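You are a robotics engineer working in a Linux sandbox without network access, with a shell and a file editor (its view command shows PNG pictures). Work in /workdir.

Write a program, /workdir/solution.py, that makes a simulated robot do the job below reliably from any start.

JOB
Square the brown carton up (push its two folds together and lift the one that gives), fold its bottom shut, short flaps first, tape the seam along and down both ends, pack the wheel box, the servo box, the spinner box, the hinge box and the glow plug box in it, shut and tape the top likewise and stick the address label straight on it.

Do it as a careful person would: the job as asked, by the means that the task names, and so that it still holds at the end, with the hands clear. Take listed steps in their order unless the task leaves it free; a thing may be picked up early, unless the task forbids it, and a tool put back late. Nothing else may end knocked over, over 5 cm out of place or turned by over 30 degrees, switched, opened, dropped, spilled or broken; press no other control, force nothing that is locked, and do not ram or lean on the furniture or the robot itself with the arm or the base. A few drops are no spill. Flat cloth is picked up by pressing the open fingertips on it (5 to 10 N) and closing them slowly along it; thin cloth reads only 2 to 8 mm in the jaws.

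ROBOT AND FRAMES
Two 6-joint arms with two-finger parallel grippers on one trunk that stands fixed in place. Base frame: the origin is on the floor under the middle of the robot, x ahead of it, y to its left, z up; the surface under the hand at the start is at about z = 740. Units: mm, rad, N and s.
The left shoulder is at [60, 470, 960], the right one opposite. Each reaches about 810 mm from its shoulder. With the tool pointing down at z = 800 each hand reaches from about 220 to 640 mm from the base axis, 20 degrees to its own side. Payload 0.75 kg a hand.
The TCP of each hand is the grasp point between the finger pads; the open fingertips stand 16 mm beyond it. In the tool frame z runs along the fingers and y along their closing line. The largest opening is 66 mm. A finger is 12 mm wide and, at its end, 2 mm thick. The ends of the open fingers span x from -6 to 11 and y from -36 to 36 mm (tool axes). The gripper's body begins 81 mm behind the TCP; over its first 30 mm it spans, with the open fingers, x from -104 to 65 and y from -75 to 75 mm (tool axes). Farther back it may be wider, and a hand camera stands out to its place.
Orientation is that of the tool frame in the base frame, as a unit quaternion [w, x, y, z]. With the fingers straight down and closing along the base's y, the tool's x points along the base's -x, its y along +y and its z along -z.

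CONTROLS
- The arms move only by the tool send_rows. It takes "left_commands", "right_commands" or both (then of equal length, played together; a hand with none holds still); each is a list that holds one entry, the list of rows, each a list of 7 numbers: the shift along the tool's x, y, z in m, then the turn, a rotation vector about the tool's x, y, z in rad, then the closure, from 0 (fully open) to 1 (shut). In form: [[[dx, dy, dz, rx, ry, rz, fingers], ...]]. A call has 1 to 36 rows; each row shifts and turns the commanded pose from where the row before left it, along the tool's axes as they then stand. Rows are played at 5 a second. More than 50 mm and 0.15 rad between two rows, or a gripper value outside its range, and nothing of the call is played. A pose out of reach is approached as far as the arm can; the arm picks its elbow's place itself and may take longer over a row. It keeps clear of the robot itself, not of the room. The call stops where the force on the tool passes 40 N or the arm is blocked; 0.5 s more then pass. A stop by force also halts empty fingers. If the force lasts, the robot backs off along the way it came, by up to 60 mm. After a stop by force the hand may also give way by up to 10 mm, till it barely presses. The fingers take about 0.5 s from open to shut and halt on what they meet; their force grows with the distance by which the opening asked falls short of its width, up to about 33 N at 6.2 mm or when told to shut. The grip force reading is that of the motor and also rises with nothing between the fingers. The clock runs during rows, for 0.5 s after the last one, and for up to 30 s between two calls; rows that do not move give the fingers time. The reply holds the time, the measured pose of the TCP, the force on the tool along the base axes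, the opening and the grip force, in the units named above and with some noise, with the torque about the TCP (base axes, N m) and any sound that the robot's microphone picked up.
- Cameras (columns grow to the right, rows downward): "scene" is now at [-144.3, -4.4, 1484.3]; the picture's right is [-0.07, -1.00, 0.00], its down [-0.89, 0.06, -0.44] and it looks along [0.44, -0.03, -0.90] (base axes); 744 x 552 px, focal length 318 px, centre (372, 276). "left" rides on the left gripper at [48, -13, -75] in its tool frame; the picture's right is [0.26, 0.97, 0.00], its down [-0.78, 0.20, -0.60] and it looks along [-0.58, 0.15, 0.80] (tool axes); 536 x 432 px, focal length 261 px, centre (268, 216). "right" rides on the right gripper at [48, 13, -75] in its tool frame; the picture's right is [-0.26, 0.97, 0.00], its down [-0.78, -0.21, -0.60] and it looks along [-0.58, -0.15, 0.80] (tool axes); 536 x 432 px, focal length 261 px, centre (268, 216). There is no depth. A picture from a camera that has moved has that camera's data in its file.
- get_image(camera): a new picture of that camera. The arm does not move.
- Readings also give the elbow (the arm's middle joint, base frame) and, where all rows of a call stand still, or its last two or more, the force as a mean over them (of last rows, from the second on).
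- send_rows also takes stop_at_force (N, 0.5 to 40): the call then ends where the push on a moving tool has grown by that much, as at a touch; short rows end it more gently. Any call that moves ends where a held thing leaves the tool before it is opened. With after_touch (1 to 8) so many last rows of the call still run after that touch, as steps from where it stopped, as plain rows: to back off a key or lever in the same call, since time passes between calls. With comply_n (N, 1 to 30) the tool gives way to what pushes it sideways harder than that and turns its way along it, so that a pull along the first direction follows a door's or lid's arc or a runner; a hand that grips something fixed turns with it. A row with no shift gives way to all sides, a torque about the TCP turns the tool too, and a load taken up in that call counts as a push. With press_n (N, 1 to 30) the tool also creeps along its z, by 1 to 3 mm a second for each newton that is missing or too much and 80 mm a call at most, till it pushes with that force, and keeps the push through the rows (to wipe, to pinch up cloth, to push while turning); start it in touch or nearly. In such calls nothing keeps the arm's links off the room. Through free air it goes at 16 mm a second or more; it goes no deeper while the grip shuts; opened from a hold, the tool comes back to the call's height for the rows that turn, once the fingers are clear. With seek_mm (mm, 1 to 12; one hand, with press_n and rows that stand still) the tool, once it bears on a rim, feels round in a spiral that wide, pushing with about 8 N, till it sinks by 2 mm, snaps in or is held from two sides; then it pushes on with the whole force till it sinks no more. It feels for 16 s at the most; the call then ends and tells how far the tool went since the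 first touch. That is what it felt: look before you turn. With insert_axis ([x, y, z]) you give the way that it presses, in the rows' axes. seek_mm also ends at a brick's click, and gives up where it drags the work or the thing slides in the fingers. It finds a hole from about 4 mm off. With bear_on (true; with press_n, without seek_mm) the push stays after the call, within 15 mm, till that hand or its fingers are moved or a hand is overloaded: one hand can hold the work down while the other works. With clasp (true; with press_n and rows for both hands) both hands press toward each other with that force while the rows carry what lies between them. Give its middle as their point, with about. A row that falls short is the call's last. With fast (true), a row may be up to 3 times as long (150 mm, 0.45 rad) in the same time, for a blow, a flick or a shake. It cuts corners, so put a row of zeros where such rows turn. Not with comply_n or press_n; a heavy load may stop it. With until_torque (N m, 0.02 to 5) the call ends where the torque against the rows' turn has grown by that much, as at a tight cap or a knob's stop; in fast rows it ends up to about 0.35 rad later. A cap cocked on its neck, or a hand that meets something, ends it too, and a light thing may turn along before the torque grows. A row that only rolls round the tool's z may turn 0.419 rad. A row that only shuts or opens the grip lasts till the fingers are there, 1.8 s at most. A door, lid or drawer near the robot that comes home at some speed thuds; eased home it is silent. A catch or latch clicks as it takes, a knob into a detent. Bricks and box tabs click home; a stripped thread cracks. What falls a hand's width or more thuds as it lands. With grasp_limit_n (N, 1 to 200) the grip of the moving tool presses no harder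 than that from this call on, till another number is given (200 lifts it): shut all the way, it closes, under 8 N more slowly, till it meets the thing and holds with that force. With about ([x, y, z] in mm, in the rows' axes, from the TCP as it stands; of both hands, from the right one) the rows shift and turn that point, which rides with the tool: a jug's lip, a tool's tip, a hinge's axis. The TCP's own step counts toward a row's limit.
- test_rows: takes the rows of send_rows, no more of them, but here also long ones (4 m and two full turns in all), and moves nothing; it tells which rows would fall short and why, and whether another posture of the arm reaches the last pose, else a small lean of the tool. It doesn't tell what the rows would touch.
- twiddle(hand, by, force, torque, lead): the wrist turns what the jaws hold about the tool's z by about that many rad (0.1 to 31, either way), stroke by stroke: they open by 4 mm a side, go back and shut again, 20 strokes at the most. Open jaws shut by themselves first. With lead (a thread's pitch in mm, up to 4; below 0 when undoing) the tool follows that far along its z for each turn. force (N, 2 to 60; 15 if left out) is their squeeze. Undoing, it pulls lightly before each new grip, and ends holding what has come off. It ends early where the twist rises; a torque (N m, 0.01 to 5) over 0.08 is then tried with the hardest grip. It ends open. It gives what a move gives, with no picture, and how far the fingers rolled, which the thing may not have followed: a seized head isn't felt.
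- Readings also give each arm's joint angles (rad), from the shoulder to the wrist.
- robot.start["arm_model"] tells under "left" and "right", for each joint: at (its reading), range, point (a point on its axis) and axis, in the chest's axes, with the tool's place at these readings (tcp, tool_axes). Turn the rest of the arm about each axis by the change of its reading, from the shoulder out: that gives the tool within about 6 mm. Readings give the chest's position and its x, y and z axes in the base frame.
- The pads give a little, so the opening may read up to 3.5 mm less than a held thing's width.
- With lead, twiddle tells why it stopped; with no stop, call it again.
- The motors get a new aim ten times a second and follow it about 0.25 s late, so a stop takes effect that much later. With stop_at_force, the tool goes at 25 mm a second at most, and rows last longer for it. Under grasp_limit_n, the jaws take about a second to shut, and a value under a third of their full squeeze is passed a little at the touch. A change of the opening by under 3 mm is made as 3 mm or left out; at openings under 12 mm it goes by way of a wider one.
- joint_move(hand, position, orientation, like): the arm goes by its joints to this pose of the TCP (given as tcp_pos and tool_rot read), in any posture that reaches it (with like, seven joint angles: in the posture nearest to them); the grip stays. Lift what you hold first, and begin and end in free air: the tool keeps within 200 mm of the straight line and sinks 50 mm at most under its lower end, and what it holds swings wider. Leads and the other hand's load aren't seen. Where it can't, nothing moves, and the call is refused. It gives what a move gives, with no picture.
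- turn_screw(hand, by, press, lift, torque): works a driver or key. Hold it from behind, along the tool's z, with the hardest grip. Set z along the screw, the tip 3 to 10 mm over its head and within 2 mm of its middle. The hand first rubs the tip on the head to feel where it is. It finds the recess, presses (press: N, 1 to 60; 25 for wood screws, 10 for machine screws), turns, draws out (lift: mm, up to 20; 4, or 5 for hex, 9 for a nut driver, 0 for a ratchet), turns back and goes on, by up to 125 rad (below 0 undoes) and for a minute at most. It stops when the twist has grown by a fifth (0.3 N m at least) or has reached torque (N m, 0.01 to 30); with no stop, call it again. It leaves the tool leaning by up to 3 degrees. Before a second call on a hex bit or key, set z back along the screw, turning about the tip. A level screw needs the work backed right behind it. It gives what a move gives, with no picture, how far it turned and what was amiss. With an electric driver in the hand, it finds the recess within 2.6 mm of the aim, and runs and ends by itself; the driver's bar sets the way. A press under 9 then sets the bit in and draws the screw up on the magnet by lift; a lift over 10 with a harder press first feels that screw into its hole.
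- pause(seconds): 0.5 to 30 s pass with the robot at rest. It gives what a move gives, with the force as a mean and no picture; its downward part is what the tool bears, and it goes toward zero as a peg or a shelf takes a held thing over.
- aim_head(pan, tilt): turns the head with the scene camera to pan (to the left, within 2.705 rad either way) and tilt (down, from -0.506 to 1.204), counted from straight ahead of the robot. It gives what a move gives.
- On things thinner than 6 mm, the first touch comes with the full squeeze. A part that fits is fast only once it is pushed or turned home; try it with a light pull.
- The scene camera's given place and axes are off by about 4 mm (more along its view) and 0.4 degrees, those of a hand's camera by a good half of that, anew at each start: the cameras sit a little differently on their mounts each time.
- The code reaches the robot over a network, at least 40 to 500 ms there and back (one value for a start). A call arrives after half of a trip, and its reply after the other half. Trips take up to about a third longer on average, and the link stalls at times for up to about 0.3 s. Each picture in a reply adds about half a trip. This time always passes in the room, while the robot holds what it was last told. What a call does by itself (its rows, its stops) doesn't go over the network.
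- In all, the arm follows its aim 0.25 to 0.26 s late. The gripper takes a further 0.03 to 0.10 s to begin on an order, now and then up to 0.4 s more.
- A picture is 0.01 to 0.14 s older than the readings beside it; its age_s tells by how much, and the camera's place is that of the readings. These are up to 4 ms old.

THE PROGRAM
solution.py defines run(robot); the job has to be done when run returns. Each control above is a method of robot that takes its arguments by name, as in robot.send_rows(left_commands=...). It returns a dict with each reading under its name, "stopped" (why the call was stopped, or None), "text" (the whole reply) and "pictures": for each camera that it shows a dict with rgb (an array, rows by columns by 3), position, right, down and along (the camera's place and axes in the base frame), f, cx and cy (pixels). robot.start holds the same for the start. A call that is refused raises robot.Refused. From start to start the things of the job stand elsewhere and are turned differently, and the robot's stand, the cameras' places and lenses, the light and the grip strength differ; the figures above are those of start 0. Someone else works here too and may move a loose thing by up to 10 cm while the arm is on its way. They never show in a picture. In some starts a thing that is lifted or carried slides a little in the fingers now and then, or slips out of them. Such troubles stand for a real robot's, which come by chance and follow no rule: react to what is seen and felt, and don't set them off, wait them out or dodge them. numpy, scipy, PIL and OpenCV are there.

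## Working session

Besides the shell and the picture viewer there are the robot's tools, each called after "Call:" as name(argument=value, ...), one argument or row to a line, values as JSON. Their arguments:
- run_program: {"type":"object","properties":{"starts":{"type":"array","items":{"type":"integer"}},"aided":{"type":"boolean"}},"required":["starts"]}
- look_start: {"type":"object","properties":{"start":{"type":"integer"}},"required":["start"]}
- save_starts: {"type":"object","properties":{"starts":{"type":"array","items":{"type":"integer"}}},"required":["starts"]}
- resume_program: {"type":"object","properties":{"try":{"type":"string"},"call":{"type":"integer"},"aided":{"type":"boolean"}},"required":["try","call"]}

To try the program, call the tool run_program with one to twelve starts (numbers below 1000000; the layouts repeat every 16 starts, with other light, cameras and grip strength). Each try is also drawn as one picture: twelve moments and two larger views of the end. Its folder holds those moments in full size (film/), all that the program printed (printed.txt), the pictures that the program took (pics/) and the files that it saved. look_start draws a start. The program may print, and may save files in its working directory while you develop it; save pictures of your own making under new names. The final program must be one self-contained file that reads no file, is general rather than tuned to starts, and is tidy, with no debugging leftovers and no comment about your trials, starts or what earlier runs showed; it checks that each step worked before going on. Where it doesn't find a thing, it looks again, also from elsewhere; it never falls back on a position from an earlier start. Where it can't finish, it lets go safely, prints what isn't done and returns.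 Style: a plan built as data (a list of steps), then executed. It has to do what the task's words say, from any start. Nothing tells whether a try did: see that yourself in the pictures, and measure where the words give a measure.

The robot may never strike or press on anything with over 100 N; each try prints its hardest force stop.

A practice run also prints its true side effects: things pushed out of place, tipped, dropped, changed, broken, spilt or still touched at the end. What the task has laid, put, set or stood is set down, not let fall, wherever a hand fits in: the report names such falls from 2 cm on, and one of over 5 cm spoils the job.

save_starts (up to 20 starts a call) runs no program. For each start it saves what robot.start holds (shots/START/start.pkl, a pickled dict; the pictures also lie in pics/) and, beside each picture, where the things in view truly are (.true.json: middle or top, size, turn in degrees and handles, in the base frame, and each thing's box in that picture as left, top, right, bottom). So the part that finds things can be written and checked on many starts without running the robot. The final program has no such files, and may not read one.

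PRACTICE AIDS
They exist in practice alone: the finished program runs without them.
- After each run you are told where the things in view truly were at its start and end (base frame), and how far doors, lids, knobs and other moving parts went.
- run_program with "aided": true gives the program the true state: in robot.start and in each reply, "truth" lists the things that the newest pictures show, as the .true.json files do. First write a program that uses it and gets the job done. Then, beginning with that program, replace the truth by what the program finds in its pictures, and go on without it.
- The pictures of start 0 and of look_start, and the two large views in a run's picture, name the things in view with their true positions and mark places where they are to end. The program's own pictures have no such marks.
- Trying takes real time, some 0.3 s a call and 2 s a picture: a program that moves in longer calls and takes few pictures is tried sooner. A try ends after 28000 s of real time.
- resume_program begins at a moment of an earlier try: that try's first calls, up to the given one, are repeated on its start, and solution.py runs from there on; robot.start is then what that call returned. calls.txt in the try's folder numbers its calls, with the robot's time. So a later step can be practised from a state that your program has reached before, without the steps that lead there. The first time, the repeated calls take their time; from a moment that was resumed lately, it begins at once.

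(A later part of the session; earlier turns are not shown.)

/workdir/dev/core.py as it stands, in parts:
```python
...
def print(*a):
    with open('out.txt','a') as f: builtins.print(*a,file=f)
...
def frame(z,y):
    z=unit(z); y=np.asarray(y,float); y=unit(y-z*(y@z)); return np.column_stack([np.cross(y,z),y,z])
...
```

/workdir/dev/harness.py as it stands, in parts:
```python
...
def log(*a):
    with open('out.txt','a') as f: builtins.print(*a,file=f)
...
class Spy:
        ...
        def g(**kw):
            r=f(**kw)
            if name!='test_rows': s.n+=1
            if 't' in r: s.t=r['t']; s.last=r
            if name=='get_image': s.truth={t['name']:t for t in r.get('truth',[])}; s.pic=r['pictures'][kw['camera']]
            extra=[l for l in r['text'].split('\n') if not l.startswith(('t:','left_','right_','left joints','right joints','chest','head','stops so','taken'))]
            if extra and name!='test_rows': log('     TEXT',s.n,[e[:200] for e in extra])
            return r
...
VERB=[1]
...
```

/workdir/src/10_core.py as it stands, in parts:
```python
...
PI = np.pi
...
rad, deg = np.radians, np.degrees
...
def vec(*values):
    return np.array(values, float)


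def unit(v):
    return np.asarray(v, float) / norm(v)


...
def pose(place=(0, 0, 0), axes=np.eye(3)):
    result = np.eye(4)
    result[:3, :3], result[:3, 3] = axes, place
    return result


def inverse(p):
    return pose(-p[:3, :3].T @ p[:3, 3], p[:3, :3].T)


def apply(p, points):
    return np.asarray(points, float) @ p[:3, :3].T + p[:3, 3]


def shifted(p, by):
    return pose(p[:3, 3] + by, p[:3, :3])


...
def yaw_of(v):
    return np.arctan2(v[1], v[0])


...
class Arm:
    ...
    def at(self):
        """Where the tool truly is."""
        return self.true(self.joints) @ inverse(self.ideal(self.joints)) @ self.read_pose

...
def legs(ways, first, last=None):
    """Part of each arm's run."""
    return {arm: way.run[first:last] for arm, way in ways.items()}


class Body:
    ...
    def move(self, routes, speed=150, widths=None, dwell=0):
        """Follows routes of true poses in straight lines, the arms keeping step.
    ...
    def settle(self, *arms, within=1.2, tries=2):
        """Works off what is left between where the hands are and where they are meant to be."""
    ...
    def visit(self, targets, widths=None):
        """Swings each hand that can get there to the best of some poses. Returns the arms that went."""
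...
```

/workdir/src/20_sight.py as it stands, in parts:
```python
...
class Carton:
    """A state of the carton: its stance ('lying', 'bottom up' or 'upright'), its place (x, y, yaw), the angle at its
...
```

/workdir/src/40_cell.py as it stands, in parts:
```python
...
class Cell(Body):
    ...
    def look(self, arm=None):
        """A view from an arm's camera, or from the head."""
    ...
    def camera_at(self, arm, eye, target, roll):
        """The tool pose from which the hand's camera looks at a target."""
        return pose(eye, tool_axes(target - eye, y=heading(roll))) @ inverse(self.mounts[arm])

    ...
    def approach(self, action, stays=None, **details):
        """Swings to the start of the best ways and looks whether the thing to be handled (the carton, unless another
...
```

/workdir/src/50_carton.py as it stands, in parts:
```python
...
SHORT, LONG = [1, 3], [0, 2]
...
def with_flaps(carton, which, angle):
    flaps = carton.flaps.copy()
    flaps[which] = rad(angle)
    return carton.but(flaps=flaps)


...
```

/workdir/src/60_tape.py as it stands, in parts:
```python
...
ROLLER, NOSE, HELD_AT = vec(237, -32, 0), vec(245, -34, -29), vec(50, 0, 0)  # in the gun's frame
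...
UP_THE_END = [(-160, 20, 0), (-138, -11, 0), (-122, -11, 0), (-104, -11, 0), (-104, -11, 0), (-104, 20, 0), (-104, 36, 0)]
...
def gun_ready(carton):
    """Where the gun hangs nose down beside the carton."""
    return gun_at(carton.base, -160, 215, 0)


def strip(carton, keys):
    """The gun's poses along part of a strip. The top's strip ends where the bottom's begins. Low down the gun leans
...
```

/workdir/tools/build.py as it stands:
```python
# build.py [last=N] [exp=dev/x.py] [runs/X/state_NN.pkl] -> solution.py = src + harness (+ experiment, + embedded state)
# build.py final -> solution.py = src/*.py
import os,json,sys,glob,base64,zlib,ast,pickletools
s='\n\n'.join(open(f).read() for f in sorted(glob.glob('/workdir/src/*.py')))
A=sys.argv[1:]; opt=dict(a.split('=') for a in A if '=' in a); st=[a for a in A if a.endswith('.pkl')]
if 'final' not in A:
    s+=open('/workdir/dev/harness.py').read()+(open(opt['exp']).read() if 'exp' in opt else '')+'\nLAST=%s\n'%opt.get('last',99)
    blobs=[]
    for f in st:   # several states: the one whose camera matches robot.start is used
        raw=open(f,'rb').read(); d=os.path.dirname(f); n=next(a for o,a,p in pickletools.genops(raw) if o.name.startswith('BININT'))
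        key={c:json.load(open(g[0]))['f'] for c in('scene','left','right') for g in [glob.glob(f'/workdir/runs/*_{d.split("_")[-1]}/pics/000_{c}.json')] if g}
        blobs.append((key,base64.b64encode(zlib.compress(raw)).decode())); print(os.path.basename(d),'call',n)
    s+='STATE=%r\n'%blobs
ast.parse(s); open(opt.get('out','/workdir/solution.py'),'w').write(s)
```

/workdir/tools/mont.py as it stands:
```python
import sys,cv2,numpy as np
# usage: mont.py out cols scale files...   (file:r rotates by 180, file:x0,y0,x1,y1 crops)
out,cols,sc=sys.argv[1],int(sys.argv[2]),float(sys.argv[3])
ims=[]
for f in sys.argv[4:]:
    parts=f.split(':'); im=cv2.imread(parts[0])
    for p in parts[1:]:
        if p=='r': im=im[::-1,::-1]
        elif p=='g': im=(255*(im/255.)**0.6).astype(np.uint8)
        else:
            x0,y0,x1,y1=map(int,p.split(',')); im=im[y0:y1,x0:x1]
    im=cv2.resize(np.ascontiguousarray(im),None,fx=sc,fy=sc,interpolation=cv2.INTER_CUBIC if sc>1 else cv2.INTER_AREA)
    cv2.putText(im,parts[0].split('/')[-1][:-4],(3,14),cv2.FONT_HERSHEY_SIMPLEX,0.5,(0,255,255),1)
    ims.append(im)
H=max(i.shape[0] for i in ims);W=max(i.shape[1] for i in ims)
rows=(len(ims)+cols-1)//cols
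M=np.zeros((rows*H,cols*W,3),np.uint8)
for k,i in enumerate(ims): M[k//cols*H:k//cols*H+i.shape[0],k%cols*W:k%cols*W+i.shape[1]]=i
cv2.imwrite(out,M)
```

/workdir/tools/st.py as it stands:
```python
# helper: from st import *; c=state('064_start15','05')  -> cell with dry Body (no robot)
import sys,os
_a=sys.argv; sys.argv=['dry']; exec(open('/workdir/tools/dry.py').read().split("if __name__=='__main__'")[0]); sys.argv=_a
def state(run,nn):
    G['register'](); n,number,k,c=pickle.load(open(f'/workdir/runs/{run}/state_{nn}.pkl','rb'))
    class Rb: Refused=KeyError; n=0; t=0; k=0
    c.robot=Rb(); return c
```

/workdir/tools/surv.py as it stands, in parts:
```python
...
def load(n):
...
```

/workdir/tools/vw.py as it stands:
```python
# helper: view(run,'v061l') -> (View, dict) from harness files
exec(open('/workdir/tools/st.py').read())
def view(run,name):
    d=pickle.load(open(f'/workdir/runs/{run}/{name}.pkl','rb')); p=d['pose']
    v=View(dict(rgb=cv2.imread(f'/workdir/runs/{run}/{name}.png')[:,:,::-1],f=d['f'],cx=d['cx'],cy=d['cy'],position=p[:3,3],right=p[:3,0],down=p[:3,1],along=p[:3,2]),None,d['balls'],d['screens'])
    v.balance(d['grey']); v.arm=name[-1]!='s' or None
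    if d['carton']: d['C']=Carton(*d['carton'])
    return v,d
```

```bash
cd /workdir && for s in 20 22 23 26 27 28 30; do echo "##### $s"; M=1 W=150 tools/brief 70 $s 8 8 | awk '/^ carton/{print; getline; print; exit} /TROUBLE/{print; exit} {print}' | grep -vE "way|^==" | awk '/ r\[/{r++} {if(r>=3&&(/ r\[/||/TEXT|carton|tape|TROUBLE/||/ 91[0-9]\]/))print}' | head -13; done; for s in 1 9; do echo "## 064 $s";  M=1 W=150 tools/brief 64 $s 8 8 | grep -E " r\[|TEXT" | sed -n 3,9p; done
```

```text
##### 20
 m 117 233s r[519 -210 1083] e[1.3 -0.1 -6.5] 0.5 F[8 2 -1] w21.8
 m 118 234s r[519 -210 1083] e[1.1 0.8 -4.8] 0.6 F[3 1 -8] w21.8
 TEXT 119 [heard: rip]
 m 120 243s r[396 -104 1116] e[7.9 -9.2 -1.4] 4.2 F[9 -2 -2] w24.3
 TEXT 125 [stopped in row 7 (left hand): the force on the tool passed its limit at 42 N (the readings are from after the stop); the commanded pose is 
 TROUBLE a move was cut short: stopped in row 7 (left hand): the force on the tool passed its limit at 42 N (the readings are from after the stop); th
##### 22
 m 117 266s r[534 -204 1083] e[0.5 1.3 -8] 0.6 F[2 0 -6] w21.6
 m 118 268s r[534 -204 1083] e[0.3 0.7 -5] 0.4 F[0 1 -9] w21.6
 TEXT 119 [heard: rip]
 m 120 277s r[408 -101 1116] e[8.4 -8.9 -0.9] 3.1 F[10 2 -3] w24.0
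 m 125 287s l[391 -14 914] e[-0.4 -3.1 13.5] 1.5 F[-2 1 12] w0.0
 TEXT 126 [heard: snap]
 m 127 297s r[142 115 1040] e[-2 0.1 -5.6] 1.4 F[2 -9 -2] w21.6
 m 129 308s r[209 61 1094] e[0.4 0 0.2] 1.3 F[1 0 -4] w26.0
 m 134 320s r[224 48 1152] e[-3.8 2.3 -8.8] 1.2 F[0 1 -9] w21.6
 m 135 324s r[534 -204 1152] e[0.3 -0.9 -1] 0.2 F[-9 -3 -9] w21.6
 carton bottom up [415 -146] az 142 corner 85 [89 91 89 98] sup 0.85
 tape [0 0 0 0 110 109 80 96 105 104 107 105 97 100]
##### 23
 m 88 189s r[526 -210 1083] e[1.1 2.2 -11.5] 1.0 F[7 2 -3] w21.6
 m 89 190s r[526 -210 1083] e[0.9 0.2 -6.2] 0.5 F[4 2 -7] w21.6
 TEXT 90 [heard: rip, rip, rip]
 m 91 199s r[402 -105 1116] e[-0.5 -1.6 7.6] 1.8 F[6 5 4] w23.5
 TEXT 95 [heard: rip]
 m 96 207s l[387 -17 914] e[2.6 -3.5 13.4] 1.5 F[2 -2 12] w0.0
 TEXT 97 [heard: rip, rip, rip, rip, rip]
 m 98 217s r[142 117 1040] e[-1.4 0.6 -11.4] 2.8 F[3 -9 -4] w21.6
 TEXT 99 [heard: rip, rip]
 m 100 227s r[207 62 1101] e[-4.3 0.4 -12.2] 2.2 F[-1 2 -7] w21.8
 m 103 232s r[222 49 1152] e[-3.4 3 -9.7] 1.8 F[1 2 -9] w21.8
 TEXT 104 [heard: snap]
 m 104 235s r[526 -210 1152] e[-1.3 0.3 -3.1] 0.7 F[-8 -2 -8] w21.8
##### 26
 m 127 310s r[577 -204 1083] e[2.9 0.8 -15.8] 1.5 F[12 3 -3] w21.6
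 m 128 311s r[577 -204 1083] e[0.7 -0.6 1.1] 0.4 F[1 1 -9] w21.6
 TEXT 129 [heard: rip]
 m 130 321s r[455 -97 1116] e[10.9 -14.5 2] 4.7 F[12 0 -3] w23.8
 m 135 332s l[441 -9 914] e[-0.6 -4.4 15.2] 1.4 F[0 1 13] w0.0
 TEXT 136 [heard: snap]
 m 137 343s r[197 129 1040] e[-2.3 0.6 0.5] 1.5 F[1 -12 -3] w21.6
 m 139 354s r[262 73 1089] e[6.1 -4.3 12.8] 2.9 F[4 0 -1] w28.4
 m 144 369s r[277 60 1152] e[-4.1 0.9 -1.7] 1.3 F[0 2 -7] w22.0
 m 145 373s r[577 -204 1152] e[-2.6 -2.2 2.1] 0.9 F[-8 -3 -10] w22.0
 TROUBLE the carton is not to be seen
##### 27
 m 132 256s r[519 -224 1082] e[2.4 0.8 -11.7] 1.3 F[6 2 -4] w21.8
 m 133 257s r[519 -224 1082] e[1.3 -1 -4] 0.4 F[1 2 -8] w21.8
 m 135 266s r[398 -116 1114] e[-1.6 -2.3 10.1] 2.2 F[4 2 4] w24.3
 m 140 274s l[386 -27 914] e[1.1 -3.1 14.3] 1.6 F[3 -2 13] w0.0
 m 142 284s r[144 112 1039] e[-0.7 -0.7 -9.7] 3.2 F[2 -9 -4] w21.8
 TEXT 143 [heard: rip, rip]
 m 144 294s r[207 55 1099] e[-2.7 -0.1 -13.1] 2.1 F[0 1 -8] w21.9
 TEXT 147 [heard: snap]
 m 147 299s r[222 42 1151] e[-2.7 -0.3 -11.7] 2.2 F[0 0 -8] w21.9
 m 148 303s r[519 -224 1150] e[-10.5 11.2 8] 3.5 F[-8 3 -3] w22.3
 TROUBLE the carton is not to be seen
##### 28
 m 110 223s r[579 -207 1081] e[2 0.7 -7.6] 0.7 F[4 1 -3] w21.6
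 m 111 224s r[579 -207 1081] e[1.9 0.7 -7.3] 0.6 F[8 3 -6] w21.6
 TEXT 113 [heard: rip]
 m 113 233s r[452 -107 1114] e[11.3 -10.1 -2.7] 4.3 F[13 1 -1] w23.8
 TEXT 114 [heard: rip]
 m 118 243s l[434 -18 914] e[-1.4 -3.6 18] 2.0 F[1 -1 14] w0.0
 TEXT 119 [heard: snap]
 m 120 253s r[184 105 1039] e[-1.1 -0.2 -8.3] 2.3 F[1 1 -1] w21.6
 m 122 263s r[250 53 1098] e[-2.2 1.4 -9.8] 2.0 F[-1 3 -8] w21.6
 m 125 268s r[266 40 1151] e[-4.6 3.6 -9.3] 1.8 F[1 2 -8] w21.6
 m 126 271s r[579 -207 1151] e[-2.4 1.7 -1] 0.5 F[-8 -2 -6] w21.6
 carton bottom up [485 21] az 105 corner 86 [90 91 102 98] sup 0.95
 tape [90 89 92 90 0 0 0 103 94 91 91 109 112 116]
##### 30
 m 105 268s r[590 -198 1082] e[4.1 0.3 -16.4] 1.4 F[10 3 -3] w21.7
 m 106 270s r[590 -198 1082] e[2.4 0.1 -6.9] 0.3 F[6 1 -7] w21.7
 TEXT 107 [heard: rip]
 m 108 279s r[456 -107 1114] e[10.5 -12.4 -1.7] 4.5 F[15 1 -1] w23.8
 m 113 290s l[432 -20 914] e[10.5 -0.4 37.9] 4.3 F[5 2 26] w0.0
 TEXT 114 [heard: snap]
 m 115 301s r[173 84 1039] e[-0.5 -4.3 -9.9] 2.6 F[1 -1 -2] w22.0
 m 117 311s r[243 37 1100] e[-3.4 -2.2 -9.8] 1.5 F[0 1 -8] w21.9
 m 122 325s r[260 26 1151] e[-4.9 -0.5 -9.8] 1.7 F[0 0 -9] w21.9
 m 123 329s r[590 -198 1150] e[-1.5 -2.5 -1] 0.6 F[-10 -3 -8] w21.9
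 carton bottom up [492 -60] az 106 corner 86 [90 90 104 104] sup 0.85
 tape [94 0 0 104 0 0 106 105 104 98 88 98 101 110]
## 064 1
 m 107 265s r[519 -221 1082] e[1.2 0.4 -5.2] 0.5 F[-2 0 -8] w21.6
 m 108 266s r[519 -221 1082] e[0.5 0.9 -4.7] 0.7 F[0 1 -7] w21.6
 TEXT 109 [heard: rip]
 m 109 271s r[481 -180 1098] e[4.4 -4.6 -7.4] 3.0 F[3 -2 -9] w21.9
 TEXT 110 [heard: rip, rip]
 m 110 276s r[408 -103 1114] e[1.2 -1.4 6.4] 1.4 F[-3 -6 -1] w24.3
 TEXT 112 [heard: rip]
## 064 9
 m 110 254s r[539 -194 1082] e[-0.8 0.6 -9.7] 1.0 F[2 1 -7] w21.8
 m 111 255s r[539 -194 1082] e[0.9 0.8 -2.7] 0.3 F[1 1 -9] w21.8
 TEXT 112 [heard: rip, rip]
 m 112 260s r[496 -157 1098] e[6 -4.4 -3.1] 2.9 F[4 -2 -9] w21.8
 TEXT 113 [heard: rip, rip, rip]
 m 113 264s r[415 -89 1114] e[-0.9 0.2 11.8] 1.7 F[6 5 3] w21.8
 TEXT 119 [heard: rip, rip, rip, rip]
```

```bash
cd /workdir && L=1 W=110 tools/brief 70 27 7 8 | head -12; L=1 W=110 tools/brief 70 21 7 8 | head; ls runs/070_start27/film; python3 - <<'EOF'
import pickle,glob
for s in (19,21,22,23,26,27,28,30):
    for f in sorted(glob.glob(f'/workdir/runs/070_start{s}/v*s.pkl')):
        d=pickle.load(open(f,'rb'))
        if d['step'].startswith('tape the'):
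            print(s,f[-9:],d['truth'].get('blue tape gun')); break
EOF
```

```text
== 7 take the tape gun for the bottom (call 114, 219s, cpu 19)
 look v040s 115 bbf=44 bw=92 fbf=45 ftf=1 lbf=92 lw=87 rbf=92 rw=87 ton[318.0, -151.0, 866.0] -42.0 90 ide[369
 look v041r 117 
== 8 tape the bottom (call 124, 244s, cpu 20)
 look v042s 128 bbf=44 btf=1 bw=92 fbf=45 ftf=1 lbf=92 ltf=0 lw=87 rbf=92 ton[318.0, -151.0, 866.0] -42.0 90
 TEXT 143 [heard: rip, rip]
 TEXT 147 [heard: snap]
 look v043s 149 bbf=54 bw=92 fbf=49 ftf=1 lbf=92 ltf=0 lw=87 ton[431.0, -201.0, 902.0] -93.0 97
 look v044s 150 bbf=54 bw=92 fbf=49 ftf=1 lbf=92 ltf=0 lw=87 ton[431.0, -201.0, 902.0] -93.0 97
 TROUBLE the carton is not to be seen
 look v045s 152 bbf=54 btf=2 bw=92 fbf=49 ftf=1 lbf=94 ltf=0 lw=87 ton[433.0, -202.0, 904.0] -93.0 97
 look v046s 154 bbf=54 bw=92 fbf=49 ftf=1 lbf=94 ltf=0 lw=87 ton[433.0, -202.0, 905.0] -93.0 98
== 7 take the tape gun for the bottom (call 92, 211s, cpu 15)
 look v033s 93 bbf=45 btf=1 bw=92 fbf=46 lbf=93 lw=87 rbf=94 rw=87 ton[319.0, -150.0, 866.0] -40.0 90 ide[368.
 look v034r 95 
== 8 tape the bottom (call 102, 238s, cpu 15)
 look v035s 106 bbf=45 btf=1 bw=92 fbf=46 ftf=1 lbf=93 ltf=0 lw=87 rbf=94 ton[319.0, -150.0, 866.0] -40.0 90 i
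 TEXT 112 [heard: rip, rip, rip]
 TEXT 113 [heard: rip]
 TEXT 119 [heard: rip, rip, rip, rip]
 TEXT 121 [heard: rip, rip]
 TEXT 122 [heard: snap]
00_0s.png
01_31s.png
02_56s.png
03_88s.png
04_117s.png
05_171s.png
06_212s.png
07_298s.png
08_311s.png
09_319s.png
10_334s.png
11_341s.png
19 v035s.pkl {'name': 'blue tape gun', 'centre': [535.0, -225.0, 1091.0], 'size': [307.0, 125.0, 58.0], 'yaw': 60.0, 'tilt': 93, 'foot_top_z': [935.0, 1247.0], 'handles': [[520.0, -218.0, 1185.0]]}
21 v035s.pkl {'name': 'blue tape gun', 'centre': [533.0, -224.0, 1091.0], 'size': [307.0, 125.0, 58.0], 'yaw': -151.0, 'tilt': 88, 'foot_top_z': [936.0, 1245.0], 'handles': [[522.0, -212.0, 1184.0]]}
22 v037s.pkl {'name': 'blue tape gun', 'centre': [538.0, -210.0, 1089.0], 'size': [307.0, 125.0, 58.0], 'yaw': -145.0, 'tilt': 87, 'foot_top_z': [934.0, 1245.0], 'handles': [[528.0, -197.0, 1183.0]]}
23 v033s.pkl {'name': 'blue tape gun', 'centre': [541.0, -215.0, 1089.0], 'size': [307.0, 125.0, 58.0], 'yaw': -133.0, 'tilt': 87, 'foot_top_z': [934.0, 1244.0], 'handles': [[531.0, -200.0, 1183.0]]}
26 v037s.pkl {'name': 'blue tape gun', 'centre': [592.0, -206.0, 1082.0], 'size': [307.0, 125.0, 58.0], 'yaw': 101.0, 'tilt': 91, 'foot_top_z': [927.0, 1236.0], 'handles': [[579.0, -197.0, 1176.0]]}
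27 v042s.pkl {'name': 'blue tape gun', 'centre': [537.0, -224.0, 1085.0], 'size': [307.0, 125.0, 58.0], 'yaw': 52.0, 'tilt': 101, 'foot_top_z': [928.0, 1242.0], 'handles': [[514.0, -226.0, 1177.0]]}
28 v035s.pkl {'name': 'blue tape gun', 'centre': [603.0, -218.0, 1085.0], 'size': [307.0, 125.0, 58.0], 'yaw': 65.0, 'tilt': 92, 'foot_top_z': [930.0, 1240.0], 'handles': [[588.0, -210.0, 1179.0]]}
30 v036s.pkl {'name': 'blue tape gun', 'centre': [608.0, -209.0, 1088.0], 'size': [307.0, 125.0, 58.0], 'yaw': 74.0, 'tilt': 92, 'foot_top_z': [933.0, 1242.0], 'handles': [[593.0, -202.0, 1181.0]]}
```

```bash
cd /workdir && python3 tools/mont.py v/a.png 2 2 runs/070_start21/v035s.png:300,130,600,380 runs/070_start27/v042s.png:300,130,600,380 runs/070_start26/v037s.png:300,130,600,380 runs/070_start19/v035s.png:300,130,600,380; ls runs/04[3-7]*/*r.png 2>/dev/null | head
```

```text
runs/047_start2/s07_r.png
```

View /workdir/v/a.png

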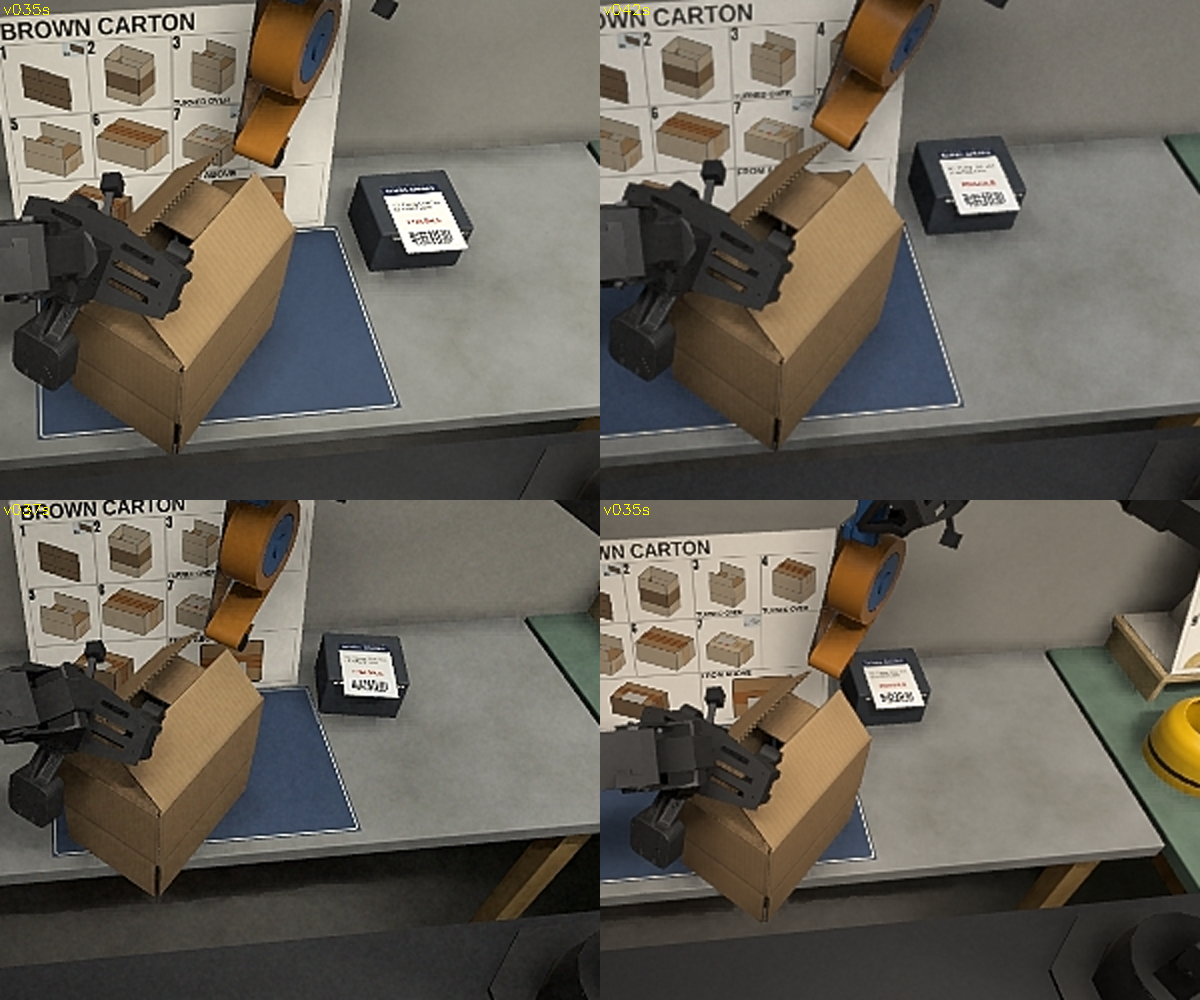

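```bash
cd /workdir && ls runs/04[2-7]_start2/ | grep -E "png|:" | tr '\n' ' '; for r in 042 043 044; do ls runs/${r}_start2/pics | tr '\n' ' '; done; grep -l "tape the\|take the tape" runs/070_start2[67]/v*r.pkl runs/070_start22/v*r.pkl
```

```text
runs/042_start2/: film.png s01_s.png s02_s.png s03_s.png s04_l.png s05_s.png s06_s.png s07_l.png runs/043_start2/: film.png s01_s.png s02_s.png s03_s.png s04_s.png s05_l.png s06_s.png s07_s.png s08_l.png runs/044_start2/: film.png s01_s.png s02_s.png s03_s.png s04_l.png s05_s.png s06_l.png s07_s.png s08_l.png s09_s.png s10_l.png s11_s.png s12_l.png s13_s.png s14_l.png s15_s.png s16_l.png s17_s.png s18_l.png runs/045_start2/: film.png s01_s.png s02_s.png s03_l.png s04_s.png s05_l.png s06_s.png s07_l.png s08_s.png s09_l.png s10_s.png s11_l.png s12_s.png s13_l.png s14_s.png s15_l.png s16_s.png s17_l.png s18_s.png s19_l.png runs/046_start2/: film.png s01_s.png s02_s.png s03_s.png s04_s.png s05_s.png s06_s.png s07_s.png s08_s.png s09_l.png runs/047_start2/: film.png s01_s.png s02_s.png s03_s.png s04_s.png s05_l.png s06_s.png s07_r.png 130_scene.json 130_scene.png 131_scene.json 131_scene.png 137_scene.json 137_scene.png 144_scene.json 144_scene.png 145_left.json 145_left.png 147_scene.json 147_scene.png 149_scene.json 149_scene.png 150_left.json 150_left.png 131_scene.json 131_scene.png 132_scene.json 132_scene.png 138_scene.json 138_scene.png 140_scene.json 140_scene.png 145_scene.json 145_scene.png 146_left.json 146_left.png 148_scene.json 148_scene.png 150_scene.json 150_scene.png 151_left.json 151_left.png 154_left.json 154_left.png 155_scene.json 155_scene.png 157_scene.json 157_scene.png 160_scene.json 160_scene.png 161_left.json 161_left.png 163_scene.json 163_scene.png 164_left.json 164_left.png 166_scene.json 166_scene.png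 167_left.json 167_left.png 169_scene.json 169_scene.png 170_left.json 170_left.png 172_scene.json 172_scene.png 173_left.json 173_left.png 175_scene.json 175_scene.png 176_left.json 176_left.png 178_scene.json 178_scene.png 179_left.json 179_left.png 181_scene.json 181_scene.png 182_left.json 182_left.png runs/070_start26/v036r.pkl
runs/070_start27/v041r.pkl
runs/070_start22/v036r.pkl
```

```bash
cd /workdir && cat > dev/x8.py <<'EOF'
def true_roller(cell):
    cell.look(); T=cell.robot.truth; g=T.get('blue tape gun'); F=inverse(cell.carton.frame)
    if not g or not g.get('handles'): return 'no truth'
    h,c=apply(F,g['handles'][0]),apply(F,g['centre']); d=unit(c-h); z=unit(Y-d*(d@Y)); y=np.cross(z,d); a=np.arctan2(18.5,95.5)
    gx,gy=np.cos(a)*d-np.sin(a)*y,np.sin(a)*d+np.cos(a)*y
    roller=c+(237-95.5)*gx+(-32-18.5)*gy
    w=T.get('brown carton inside') or {}; k=T.get('brown carton') or {}
    return f"true {roller.round()} lean {deg(np.arctan2(-gx[0],-gx[2])):.0f} cart {k.get('centre')} {k.get('tilt')} bbf {T.get('brown carton back bottom flap',{}).get('now')}"
def experiment(cell,number):
    VERB[0]=0
    left, right = cell.arms
    def roll(keys, speed=35, lift=0):
      for key in keys:
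        cell.move({right: [shifted(gun, lift * Z) @ right.grasp for gun in strip(cell.carton, [key])]}, speed)
        read=apply(inverse(cell.carton.frame)@right.at@inverse(right.grasp),ROLLER)
        log('  key',key,'read',read.round(),true_roller(cell),'F',(cell.carton.frame[:3,:3].T@right.force).round(),'w',right.width)
    holding = cell.approach(hold_on_both_flaps)
    cell.move(legs(holding, 1), speed=50)
    cell.carton = with_flaps(cell.carton, LONG, 90)
    cell.move({right: gun_ready(cell.carton) @ right.grasp})
    roll(UP_THE_END[:1], 120)
    cell.settle(right)
    roll([(-138,-11,0),(-122,-11,0),(-104,-11,0),(-104,5,0),(-104,20,0),(-104,36,0),(-104,52,0),(-104,62,0),(-104,72,0),(-104,82,0),(-100,60,0),(-100,51,0),(-90,51,5),(-75,51,10),(-50,51,15)])
EOF
python3 tools/build.py exp=dev/x8.py runs/070_start19/state_08.pkl runs/070_start28/state_08.pkl
```

```text
070_start19 call 99
070_start28 call 102
```

Call:
resume_program(
  try="070_start19",
  call=99,
  aided=true,
)

```text
start 19: the program ran to its end; ended at 229 s after 38 calls; force stops 0; side effects: sc carton back bottom is still touched; sc carton front bottom is still touched; sc gun is still touched; picture: runs/071_start19/film.png
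truly, at the start (base frame, mm): brown carton middle [470.0, 40.0, 742.0], turned -90.0 degrees; wheel box middle [616.0, 362.0, 753.0], turned 79.0 degrees; brown carton inside top [425.0, 40.0, 818.0], turned -90.0 degrees; servo box middle [493.0, 215.0, 755.0], turned 139.0 degrees; spinner box middle [625.0, 265.0, 760.0], turned 112.0 degrees; hinge box middle [492.0, 381.0, 750.0], turned 158.0 degrees; glow plug box middle [406.0, 411.0, 751.0], turned 104.0 degrees; address label middle [605.0, -325.0, 815.0], turned -90.0 degrees; brown carton back bottom flap middle [381.0, -110.0, 751.0], turned to 0.0 degrees (shut 90.0, open 0.0); brown carton left bottom flap middle [385.0, 75.0, 748.0], turned to 0.0 degrees (shut 90.0, open 0.0); brown carton front bottom flap middle [381.0, 40.0, 742.0], turned to 0.0 degrees (shut 90.0, open 0.0); brown carton back wall middle [470.0, -110.0, 751.0], turned to 178.0 degrees (shut 90.0, open 0.0); brown carton left wall middle [470.0, 75.0, 748.0], turned to 2.0 degrees (shut 90.0, open 0.0); brown carton left top flap middle [555.0, 75.0, 748.0], turned to 0.0 degrees (shut 90.0, open 0.0); brown carton back top flap middle [559.0, -110.0, 751.0], turned to 0.0 degrees (shut 90.0, open 0.0); brown carton front top flap middle [559.0, 40.0, 742.0], turned to 0.0 degrees (shut 90.0, open 0.0)
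truly, at the end (base frame, mm): brown carton middle [316.0, -149.0, 866.0], turned -43.0 degrees; wheel box middle [616.0, 362.0, 753.0], turned 79.0 degrees; brown carton inside top [368.0, -92.0, 911.0], turned -43.0 degrees; servo box middle [513.0, 232.0, 755.0], turned 143.0 degrees; spinner box middle [625.0, 265.0, 760.0], turned 112.0 degrees; hinge box middle [492.0, 381.0, 750.0], turned 158.0 degrees; glow plug box middle [406.0, 411.0, 751.0], turned 104.0 degrees; address label middle [605.0, -325.0, 815.0], turned -90.0 degrees; brown carton left bottom flap middle [316.0, -45.0, 912.0], turned to 91.1 degrees (shut 90.0, open 0.0); brown carton front bottom flap middle [342.0, -121.0, 917.0], turned to 90.3 degrees (shut 90.0, open 0.0); brown carton back bottom flap middle [399.0, -69.0, 917.0], turned to 90.4 degrees (shut 90.0, open 0.0); blue tape gun middle [422.0, -125.0, 1081.0], turned -19.0 degrees; brown carton left wall middle [289.0, -18.0, 866.0], turned to 87.4 degrees (shut 90.0, open 0.0); brown carton back wall middle [425.0, -41.0, 866.0], turned to 92.6 degrees (shut 90.0, open 0.0); brown carton left top flap middle [289.0, -18.0, 781.0], turned to 0.0 degrees (shut 90.0, open 0.0); brown carton front top flap middle [317.0, -148.0, 778.0], turned to 1.8 degrees (shut 90.0, open 0.0)
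truly, parts that move: brown carton back bottom flap turns from 90 (shut) to 0 (open) degrees: 0 at the start, -2.3 to 90.4 on the way, 90.4 at the end; brown carton left bottom flap turns from 90 (shut) to 0 (open) degrees: 0 at the start, 0 to 152.6 on the way, 91.1 at the end; brown carton front bottom flap turns from 90 (shut) to 0 (open) degrees: 0 at the start, -1.4 to 90.3 on the way, 90.3 at the end; brown carton back wall turns from 90 (shut) to 0 (open) degrees: 178 at the start, 45.1 to 178 on the way, 92.6 at the end; brown carton left wall turns from 90 (shut) to 0 (open) degrees: 2 at the start, 2 to 134.9 on the way, 87.4 at the end; brown carton left top flap turns from 90 (shut) to 0 (open) degrees: 0 at the start, 0 to 0 on the way, 0 at the end; brown carton back top flap turns from 90 (shut) to 0 (open) degrees: 0 at the start, 0 to 5.9 on the way, 1.9 at the end; brown carton front top flap turns from 90 (shut) to 0 (open) degrees: 0 at the start, -1.6 to 2 on the way, 1.8 at the end
```

```bash
cd /workdir; W=170 tools/brief 71 19
```

```text
 key (-160, 20, 0) read [-159 6 11] true [-157 -17 15] lean -1 cart [315.0, -149.0, 866.0] 90 bbf 90.4 F [-0 -1 -1] w 21.8
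 key (-138, -11, 0) read [-138 -2 -14] true [-134 -25 -9] lean -1 cart [316.0, -149.0, 866.0] 90 bbf 90.4 F [-4 -9 -3] w 21.8
 key (-122, -11, 0) read [-129 -0 -13] true [-126 -22 -10] lean 0 cart [315.0, -149.0, 866.0] 90 bbf 90.4 F [-5 -7 -4] w 21.8
 key (-104, -11, 0) read [-121 -0 -14] true [-126 -22 -11] lean 5 cart [315.0, -149.0, 866.0] 90 bbf 90.4 F [-7 -7 -4] w 22.0
 key (-104, 5, 0) read [-118 1 0] true [-124 -22 3] lean 5 cart [313.0, -148.0, 867.0] 90 bbf 90.4 F [-4 -2 -8] w 22.0
 key (-104, 20, 0) read [-117 0 16] true [-123 -20 18] lean 4 cart [313.0, -148.0, 867.0] 89 bbf 90.4 F [-5 -1 -9] w 22.0
 key (-104, 36, 0) read [-116 0 32] true [-123 -23 34] lean 5 cart [312.0, -148.0, 867.0] 89 bbf 90.4 F [-4 1 -9] w 22.0
 key (-104, 52, 0) read [-116 0 47] true [-123 -21 49] lean 5 cart [312.0, -148.0, 867.0] 89 bbf 90.4 F [-4 -1 -10] w 22.0
 key (-104, 62, 0) read [-112 -2 59] true [-116 -23 62] lean 4 cart [316.0, -149.0, 866.0] 90 bbf 90.4 F [-2 -0 -7] w 22.0
 key (-104, 72, 0) read [-102 -2 69] true [-100 -25 72] lean 0 cart [316.0, -149.0, 866.0] 90 bbf 90.4 F [1 -1 -8] w 21.8
 key (-104, 82, 0) read [-102 -3 80] true [-100 -25 83] lean 0 cart [316.0, -149.0, 866.0] 90 bbf 90.4 F [0 -1 -9] w 21.8
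 key (-100, 60, 0) read [-97 -3 63] true [-96 -23 66] lean 0 cart [316.0, -149.0, 866.0] 90 bbf 90.4 F [-3 -8 1] w 21.8
 key (-100, 51, 0) read [-95 -8 62] true [-91 -26 66] lean -1 cart [316.0, -149.0, 866.0] 90 bbf 90.4 F [-3 -6 9] w 21.8
 key (-90, 51, 5) read [-89 -7 62] true [-85 -25 65] lean 5 cart [316.0, -149.0, 866.0] 90 bbf 90.4 F [-2 -6 4] w 21.8
 key (-75, 51, 10) read [-74 -6 63] true [-67 -26 66] lean 9 cart [316.0, -149.0, 866.0] 90 bbf 90.4 F [-3 -7 4] w 21.8
 key (-50, 51, 15) read [-49 -6 63] true [-44 -24 66] lean 14 cart [316.0, -149.0, 866.0] 90 bbf 90.4 F [-1 0 4] w 21.8
```

```bash
cd /workdir && cat > /tmp/t.py <<'EOF'
exec(open('/workdir/tools/vw.py').read())
import glob
np.set_printoptions(precision=1,suppress=True)
def true_gun(g,F):
    h,c=vec(*g['handles'][0]),vec(*g['centre']); d=unit(c-h); Yc=F[:3,1]; z=unit(Yc-d*(d@Yc)); y=np.cross(z,d); a=np.arctan2(18.5,95.5)
    gx,gy=np.cos(a)*d-np.sin(a)*y,np.sin(a)*d+np.cos(a)*y
    return pose((c-95.5*gx-18.5*gy+h)/2,np.column_stack([gx,gy,z]))
if __name__=='__main__' or 1:
  for run in sorted(glob.glob('/workdir/runs/070*')+glob.glob('/workdir/runs/064*')):
    seen=set()
    for f in sorted(glob.glob(run+'/v*s.pkl')):
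        d=pickle.load(open(f,'rb'))
        if d['step'].startswith('tape the') and d['step'] not in seen and 'blue tape gun' in d['truth']:
            seen.add(d['step']); C=Carton(*d['carton']); F=C.frame; G=true_gun(d['truth']['blue tape gun'],F); R=d['at'][1]@inverse(d['grasp'][1])
            loc=lambda P,p: apply(inverse(F)@P,p)
            T=d['truth']; bw=[T[k]['centre'] for k in('brown carton',) if k in T]
            print(f[14:],'roller err',loc(G,ROLLER)-loc(R,ROLLER),'held err',loc(G,HELD_AT)-loc(R,HELD_AT),'front wall',apply(inverse(F),bw).round().ravel(), 'tilt',T['blue tape gun']['tilt'])
EOF
python3 /tmp/t.py
```

```text
064_start1/v039s.pkl roller err [0.3 4.1 0.3] held err [ 1.1 -0.6  0.3] front wall [ 6. 80.  0.] tilt 88
064_start1/v091s.pkl roller err [2.6 5.8 2.2] held err [1.3 2.1 1.9] front wall [  3. -76.   0.] tilt 88
064_start9/v038s.pkl roller err [-1.6  0.9  2.3] held err [-2.7 -4.7  1.9] front wall [-0. 77.  0.] tilt 87
064_start9/v078s.pkl roller err [-3.  -3.7  0.4] held err [-2.6 -3.8  0.5] front wall [ -4. -78.   0.] tilt 89
070_start19/v035s.pkl roller err [  3.4 -21.    3.2] held err [ 1.7 -7.6  2.8] front wall [ 6. 76.  0.] tilt 93
070_start20/v038s.pkl roller err [0.5 2.7 1.2] held err [-0.1  2.7  1.1] front wall [-2. 79.  0.] tilt 89
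070_start21/v035s.pkl roller err [ 3.9 -5.6  1.2] held err [ 2.  -7.1  0.8] front wall [ 4. 74.  0.] tilt 88
070_start21/v067s.pkl roller err [  2.8 -12.5  -1. ] held err [ 2.  -6.1 -1.1] front wall [  2. -81.   0.] tilt 90
070_start22/v037s.pkl roller err [9.9 0.9 1.4] held err [ 8.5 -2.9  1.1] front wall [ 9. 77.  0.] tilt 87
070_start23/v033s.pkl roller err [ 2.  -6.3  2.3] held err [  2.5 -11.6   2.2] front wall [ 4. 73.  0.] tilt 87
070_start26/v037s.pkl roller err [  8.2 -18.2  -0.7] held err [ 5.8 -9.7 -1.1] front wall [ 6. 72.  0.] tilt 91
070_start27/v042s.pkl roller err [  6.1 -38.9  -0.1] held err [ 4.6 -4.1 -3. ] front wall [ 6. 75.  0.] tilt 101
070_start28/v035s.pkl roller err [ -3.6 -17.2  -1.8] held err [-4.9 -7.4 -2.1] front wall [-4. 77.  0.] tilt 92
070_start30/v036s.pkl roller err [ 0.5 -9.5  1.7] held err [-1.1 -0.9  1.4] front wall [ 5. 78.  0.] tilt 92
```

```bash
cd /workdir && for s in 19 20 23 26 28; do echo "## $s"; M=1 W=130 tools/brief 70 $s 7 7 | tail -n +2 | grep -v "^==" | awk '/way/{print;next}{a[n++]=$0}END{for(i=n-5;i<n;i++)print a[i]}'; done; echo; M=1 W=130 tools/brief 64 1 7 7 | tail -n +2 | tail -6
```

```text
## 19
 way work_with_the_gun r {tilt: 37, roll: 9, swivel: 30} cost 16.6 slack 0.39 q5 0.31 q3 0.94 {}
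 m 94 178s r[447 -504 829] e[1.9 -0.8 -1.1] 0.6 F[-4 1 2] w50.4
 m 95 180s r[447 -504 829] e[0.9 -0.2 -0.7] 0.3 F[6 0 -4] w50.4
 m 96 181s r[452 -495 769] e[2.1 -1 0.3] 0.6 F[-4 0 4] w50.4
 m 97 183s r[452 -495 769] e[2.9 -0.4 0.7] 0.4 F[-4 1 5] w23.8
 m 99 193s r[518 -219 1152] e[2 0.8 -9.9] 1.8 F[-8 -2 -9] w21.8
## 20
 way work_with_the_gun r {tilt: 37, roll: 0, swivel: 30} cost 15.9 slack 0.20 q5 0.34 q3 0.47 {}
 m 105 207s r[463 -631 889] e[0 1.1 0.9] 0.7 F[1 -1 3] w49.6
 m 107 208s r[507 -610 824] e[0.3 -0.5 -0.2] 0.3 F[-4 2 3] w49.6
 m 108 210s r[512 -609 764] e[-0.2 0.4 -1.5] 0.2 F[-5 2 3] w49.6
 m 109 212s r[512 -609 764] e[0.9 0.1 -1.5] 0.3 F[-4 2 4] w21.8
 m 111 221s r[519 -210 1152] e[1 -2.1 -7] 1.1 F[-8 -3 -8] w21.8
## 23
 way work_with_the_gun r {tilt: 37, roll: 9, swivel: 30} cost 15.3 slack 0.44 q5 0.35 q3 0.95 {}
 m 75 162s r[392 -508 829] e[1.8 -0.3 -0.3] 0.3 F[-4 1 2] w49.9
 m 76 163s r[392 -508 829] e[0.6 0.1 -0.7] 0.3 F[4 -1 -3] w49.9
 m 77 165s r[397 -499 769] e[1.2 -1.4 -1.3] 0.1 F[-3 0 4] w49.9
 m 78 167s r[397 -499 769] e[2.3 -0.9 -1.1] 0.6 F[-4 -1 4] w22.1
 m 80 177s r[526 -210 1152] e[0.2 2.4 -11.3] 1.5 F[-9 -2 -8] w21.6
## 26
 way work_with_the_gun r {tilt: 37, roll: 9, swivel: 30} cost 15.3 slack 0.24 q5 0.34 q3 0.55 {}
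 m 116 277s r[504 -595 829] e[1 -0.8 -0.7] 0.3 F[-5 3 2] w49.7
 m 117 278s r[504 -595 829] e[0.8 1.7 -1] 0.4 F[6 -3 -4] w49.7
 m 118 280s r[509 -586 769] e[-0.1 -1.8 -0.4] 0.2 F[-5 2 3] w49.7
 m 119 282s r[509 -586 769] e[1.5 -2.2 -0.1] 0.7 F[-4 1 4] w23.0
 m 121 294s r[577 -204 1152] e[3.1 0.1 -14.7] 1.9 F[-11 -3 -9] w21.6
## 28
 way work_with_the_gun r {tilt: 30, roll: 9, swivel: 30} cost 18.1 slack 0.26 q5 0.21 q3 0.72 {}
 m 97 196s r[497 -537 830] e[1.5 -0.3 0.1] 0.4 F[-5 2 2] w50.1
 m 98 197s r[497 -537 830] e[-0.7 0.3 -1.3] 0.2 F[6 -1 -2] w50.1
 m 99 198s r[502 -528 770] e[1.8 -0.3 -1.6] 0.5 F[-5 0 4] w50.1
 m 100 200s r[502 -528 770] e[3.6 -0.7 -1.2] 0.9 F[-2 0 3] w22.7
 m 102 211s r[579 -207 1151] e[2.7 -1.2 -10.9] 1.5 F[-9 -3 -8] w21.6

 way work_with_the_gun r {tilt: 30, roll: 5, swivel: 10} cost 12.1 slack 0.31 q5 0.35 q3 0.81 {}
 m 94 233s r[371 -598 893] e[0.9 -0.3 0.1] 0.5 F[5 -3 -3] w49.5
 m 97 236s r[414 -579 828] e[-0.7 -0.8 -0] 0.2 F[-5 2 2] w49.5
 m 98 237s r[418 -574 768] e[1.8 -0.3 -0.4] 0.4 F[-5 2 3] w49.5
 m 99 240s r[418 -574 768] e[2.3 -1.2 -0.5] 1.0 F[-5 2 2] w22.5
 m 101 250s r[519 -221 1150] e[2.1 -0.9 -10] 1.4 F[-8 -3 -8] w21.6
```

```bash
cd /workdir && cat > dev/x9.py <<'EOF'
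def experiment(cell,number):
    left, right = cell.arms
    cell.look(); cell.look(right)
    F=cell.carton.frame
    eye,target=apply(F,(40,-30,250)),apply(F,(-160,0,150)); az=yaw_of(target-eye)
    if cell.visit({left:[cell.camera_at(left,eye,target,az+r) for r in(0,PI,.5,-.5,2.5,-2.5)]},{left:66}): cell.look(left)
    cell.look()
EOF
python3 tools/build.py exp=dev/x9.py runs/070_start19/state_08.pkl runs/070_start27/state_08.pkl runs/070_start22/state_08.pkl
```

```text
070_start19 call 99
070_start27 call 124
070_start22 call 111
```

Call:
resume_program(
  try="070_start19",
  call=99,
  aided=true,
)

```text
start 19: the program ran to its end; ended at 197 s after 5 calls; force stops 0; side effects: sc gun is still touched; picture: runs/072_start19/film.png
truly, at the start (base frame, mm): brown carton middle [470.0, 40.0, 742.0], turned -90.0 degrees; wheel box middle [616.0, 362.0, 753.0], turned 79.0 degrees; brown carton inside top [425.0, 40.0, 818.0], turned -90.0 degrees; servo box middle [493.0, 215.0, 755.0], turned 139.0 degrees; spinner box middle [625.0, 265.0, 760.0], turned 112.0 degrees; hinge box middle [492.0, 381.0, 750.0], turned 158.0 degrees; glow plug box middle [406.0, 411.0, 751.0], turned 104.0 degrees; address label middle [605.0, -325.0, 815.0], turned -90.0 degrees; brown carton back bottom flap middle [381.0, -110.0, 751.0], turned to 0.0 degrees (shut 90.0, open 0.0); brown carton left bottom flap middle [385.0, 75.0, 748.0], turned to 0.0 degrees (shut 90.0, open 0.0); brown carton front bottom flap middle [381.0, 40.0, 742.0], turned to 0.0 degrees (shut 90.0, open 0.0); brown carton back wall middle [470.0, -110.0, 751.0], turned to 178.0 degrees (shut 90.0, open 0.0); brown carton left wall middle [470.0, 75.0, 748.0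], turned to 2.0 degrees (shut 90.0, open 0.0); brown carton left top flap middle [555.0, 75.0, 748.0], turned to 0.0 degrees (shut 90.0, open 0.0); brown carton back top flap middle [559.0, -110.0, 751.0], turned to 0.0 degrees (shut 90.0, open 0.0); brown carton front top flap middle [559.0, 40.0, 742.0], turned to 0.0 degrees (shut 90.0, open 0.0)
truly, at the end (base frame, mm): brown carton middle [316.0, -149.0, 866.0], turned -43.0 degrees; wheel box middle [616.0, 362.0, 753.0], turned 79.0 degrees; servo box middle [513.0, 232.0, 755.0], turned 143.0 degrees; spinner box middle [625.0, 265.0, 760.0], turned 112.0 degrees; hinge box middle [492.0, 381.0, 750.0], turned 158.0 degrees; glow plug box middle [406.0, 411.0, 751.0], turned 104.0 degrees; address label middle [605.0, -325.0, 815.0], turned -90.0 degrees; blue tape gun middle [535.0, -225.0, 1091.0], turned 60.0 degrees; brown carton back bottom flap middle [407.0, -61.0, 944.0], turned to 44.7 degrees (shut 90.0, open 0.0); brown carton front bottom flap middle [334.0, -129.0, 944.0], turned to 45.5 degrees (shut 90.0, open 0.0); brown carton right bottom flap middle [425.0, -144.0, 912.0], turned to 92.5 degrees (shut 90.0, open 0.0); brown carton left bottom flap middle [316.0, -46.0, 912.0], turned to 91.2 degrees (shut 90.0, open 0.0); brown carton back wall middle [425.0, -41.0, 866.0], turned to 92.6 degrees (shut 90.0, open 0.0); brown carton left wall middle [289.0, -18.0, 866.0], turned to 87.4 degrees (shut 90.0, open 0.0); brown carton back top flap middle [425.0, -42.0, 778.0], turned to 1.9 degrees (shut 90.0, open 0.0); brown carton front top flap middle [317.0, -148.0, 778.0], turned to 1.9 degrees (shut 90.0, open 0.0)
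truly, parts that move: brown carton back bottom flap turns from 90 (shut) to 0 (open) degrees: 0 at the start, 0 to 44.7 on the way, 44.7 at the end; brown carton left bottom flap turns from 90 (shut) to 0 (open) degrees: 0 at the start, 0 to 91.2 on the way, 91.2 at the end; brown carton front bottom flap turns from 90 (shut) to 0 (open) degrees: 0 at the start, 0 to 45.5 on the way, 45.5 at the end; brown carton back wall turns from 90 (shut) to 0 (open) degrees: 178 at the start, 92.6 to 178 on the way, 92.6 at the end; brown carton left wall turns from 90 (shut) to 0 (open) degrees: 2 at the start, 2 to 87.4 on the way, 87.4 at the end; brown carton left top flap turns from 90 (shut) to 0 (open) degrees: 0 at the start, 0 to 0 on the way, 0 at the end; brown carton back top flap turns from 90 (shut) to 0 (open) degrees: 0 at the start, 0 to 1.9 on the way, 1.9 at the end; brown carton front top flap turns from 90 (shut) to 0 (open) degrees: 0 at the start, 0 to 1.9 on the way, 1.9 at the end
```

Call:
resume_program(
  try="070_start27",
  call=124,
  aided=true,
)

```text
start 27: the program ran to its end; ended at 246 s after 3 calls; force stops 0; side effects: sc gun is still touched; picture: runs/073_start27/film.png
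truly, at the start (base frame, mm): brown carton middle [420.0, -10.0, 742.0], turned -90.0 degrees; wheel box middle [415.0, 152.0, 753.0], turned 17.0 degrees; brown carton inside top [375.0, -10.0, 818.0], turned -90.0 degrees; servo box middle [301.0, 141.0, 755.0], turned 99.0 degrees; spinner box middle [399.0, 339.0, 760.0], turned -35.0 degrees; hinge box middle [558.0, 328.0, 750.0], turned 60.0 degrees; glow plug box middle [283.0, 345.0, 751.0], turned -114.0 degrees; address label middle [555.0, -375.0, 815.0], turned -90.0 degrees; brown carton front bottom flap middle [331.0, -10.0, 742.0], turned to 0.0 degrees (shut 90.0, open 0.0); brown carton left bottom flap middle [335.0, 25.0, 748.0], turned to 0.0 degrees (shut 90.0, open 0.0); brown carton back bottom flap middle [331.0, -160.0, 751.0], turned to 0.0 degrees (shut 90.0, open 0.0); brown carton left wall middle [420.0, 25.0, 748.0], turned to 2.0 degrees (shut 90.0, open 0.0); brown carton back wall middle [420.0, -160.0, 751.0], turned to 178.0 degrees (shut 90.0, open 0.0); brown carton left top flap middle [505.0, 25.0, 748.0], turned to 0.0 degrees (shut 90.0, open 0.0); carton leaflet middle [627.0, -65.0, 885.0], turned -90.0 degrees; brown carton front top flap middle [509.0, -10.0, 742.0], turned to 0.0 degrees (shut 90.0, open 0.0)
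truly, at the end (base frame, mm): brown carton middle [318.0, -151.0, 866.0], turned -42.0 degrees; wheel box middle [487.0, 202.0, 753.0], turned 45.0 degrees; servo box middle [356.0, 246.0, 755.0], turned 115.0 degrees; spinner box middle [399.0, 339.0, 760.0], turned -35.0 degrees; hinge box middle [558.0, 328.0, 750.0], turned 60.0 degrees; glow plug box middle [283.0, 345.0, 751.0], turned -114.0 degrees; address label middle [555.0, -375.0, 815.0], turned -90.0 degrees; blue tape gun middle [537.0, -225.0, 1084.0], turned 52.0 degrees; brown carton right bottom flap middle [427.0, -145.0, 911.0], turned to 92.7 degrees (shut 90.0, open 0.0); brown carton back bottom flap middle [408.0, -62.0, 944.0], turned to 44.7 degrees (shut 90.0, open 0.0); brown carton front bottom flap middle [336.0, -131.0, 944.0], turned to 45.3 degrees (shut 90.0, open 0.0); brown carton back wall middle [426.0, -42.0, 866.0], turned to 92.5 degrees (shut 90.0, open 0.0); carton leaflet middle [627.0, -65.0, 885.0], turned -90.0 degrees; brown carton left bottom flap middle [316.0, -48.0, 912.0], turned to 92.4 degrees (shut 90.0, open 0.0); label feeder middle [581.0, -375.0, 777.0], turned -90.0 degrees; brown carton left wall middle [289.0, -21.0, 866.0], turned to 87.5 degrees (shut 90.0, open 0.0)
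truly, parts that move: brown carton front bottom flap turns from 90 (shut) to 0 (open) degrees: 0 at the start, 0 to 86 on the way, 45.3 at the end; brown carton left bottom flap turns from 90 (shut) to 0 (open) degrees: 0 at the start, 0 to 154.5 on the way, 92.4 at the end; brown carton back bottom flap turns from 90 (shut) to 0 (open) degrees: 0 at the start, -5.2 to 84.8 on the way, 44.7 at the end; brown carton left wall turns from 90 (shut) to 0 (open) degrees: 2 at the start, 2 to 135 on the way, 87.5 at the end; brown carton back wall turns from 90 (shut) to 0 (open) degrees: 178 at the start, 45 to 178 on the way, 92.5 at the end; brown carton left top flap turns from 90 (shut) to 0 (open) degrees: 0 at the start, 0 to 0 on the way, 0 at the end; brown carton front top flap turns from 90 (shut) to 0 (open) degrees: 0 at the start, -1.1 to 2.2 on the way, 1.9 at the end; brown carton back top flap turns from 90 (shut) to 0 (open) degrees: 0 at the start, 0 to 5.2 on the way, 1.7 at the end
```

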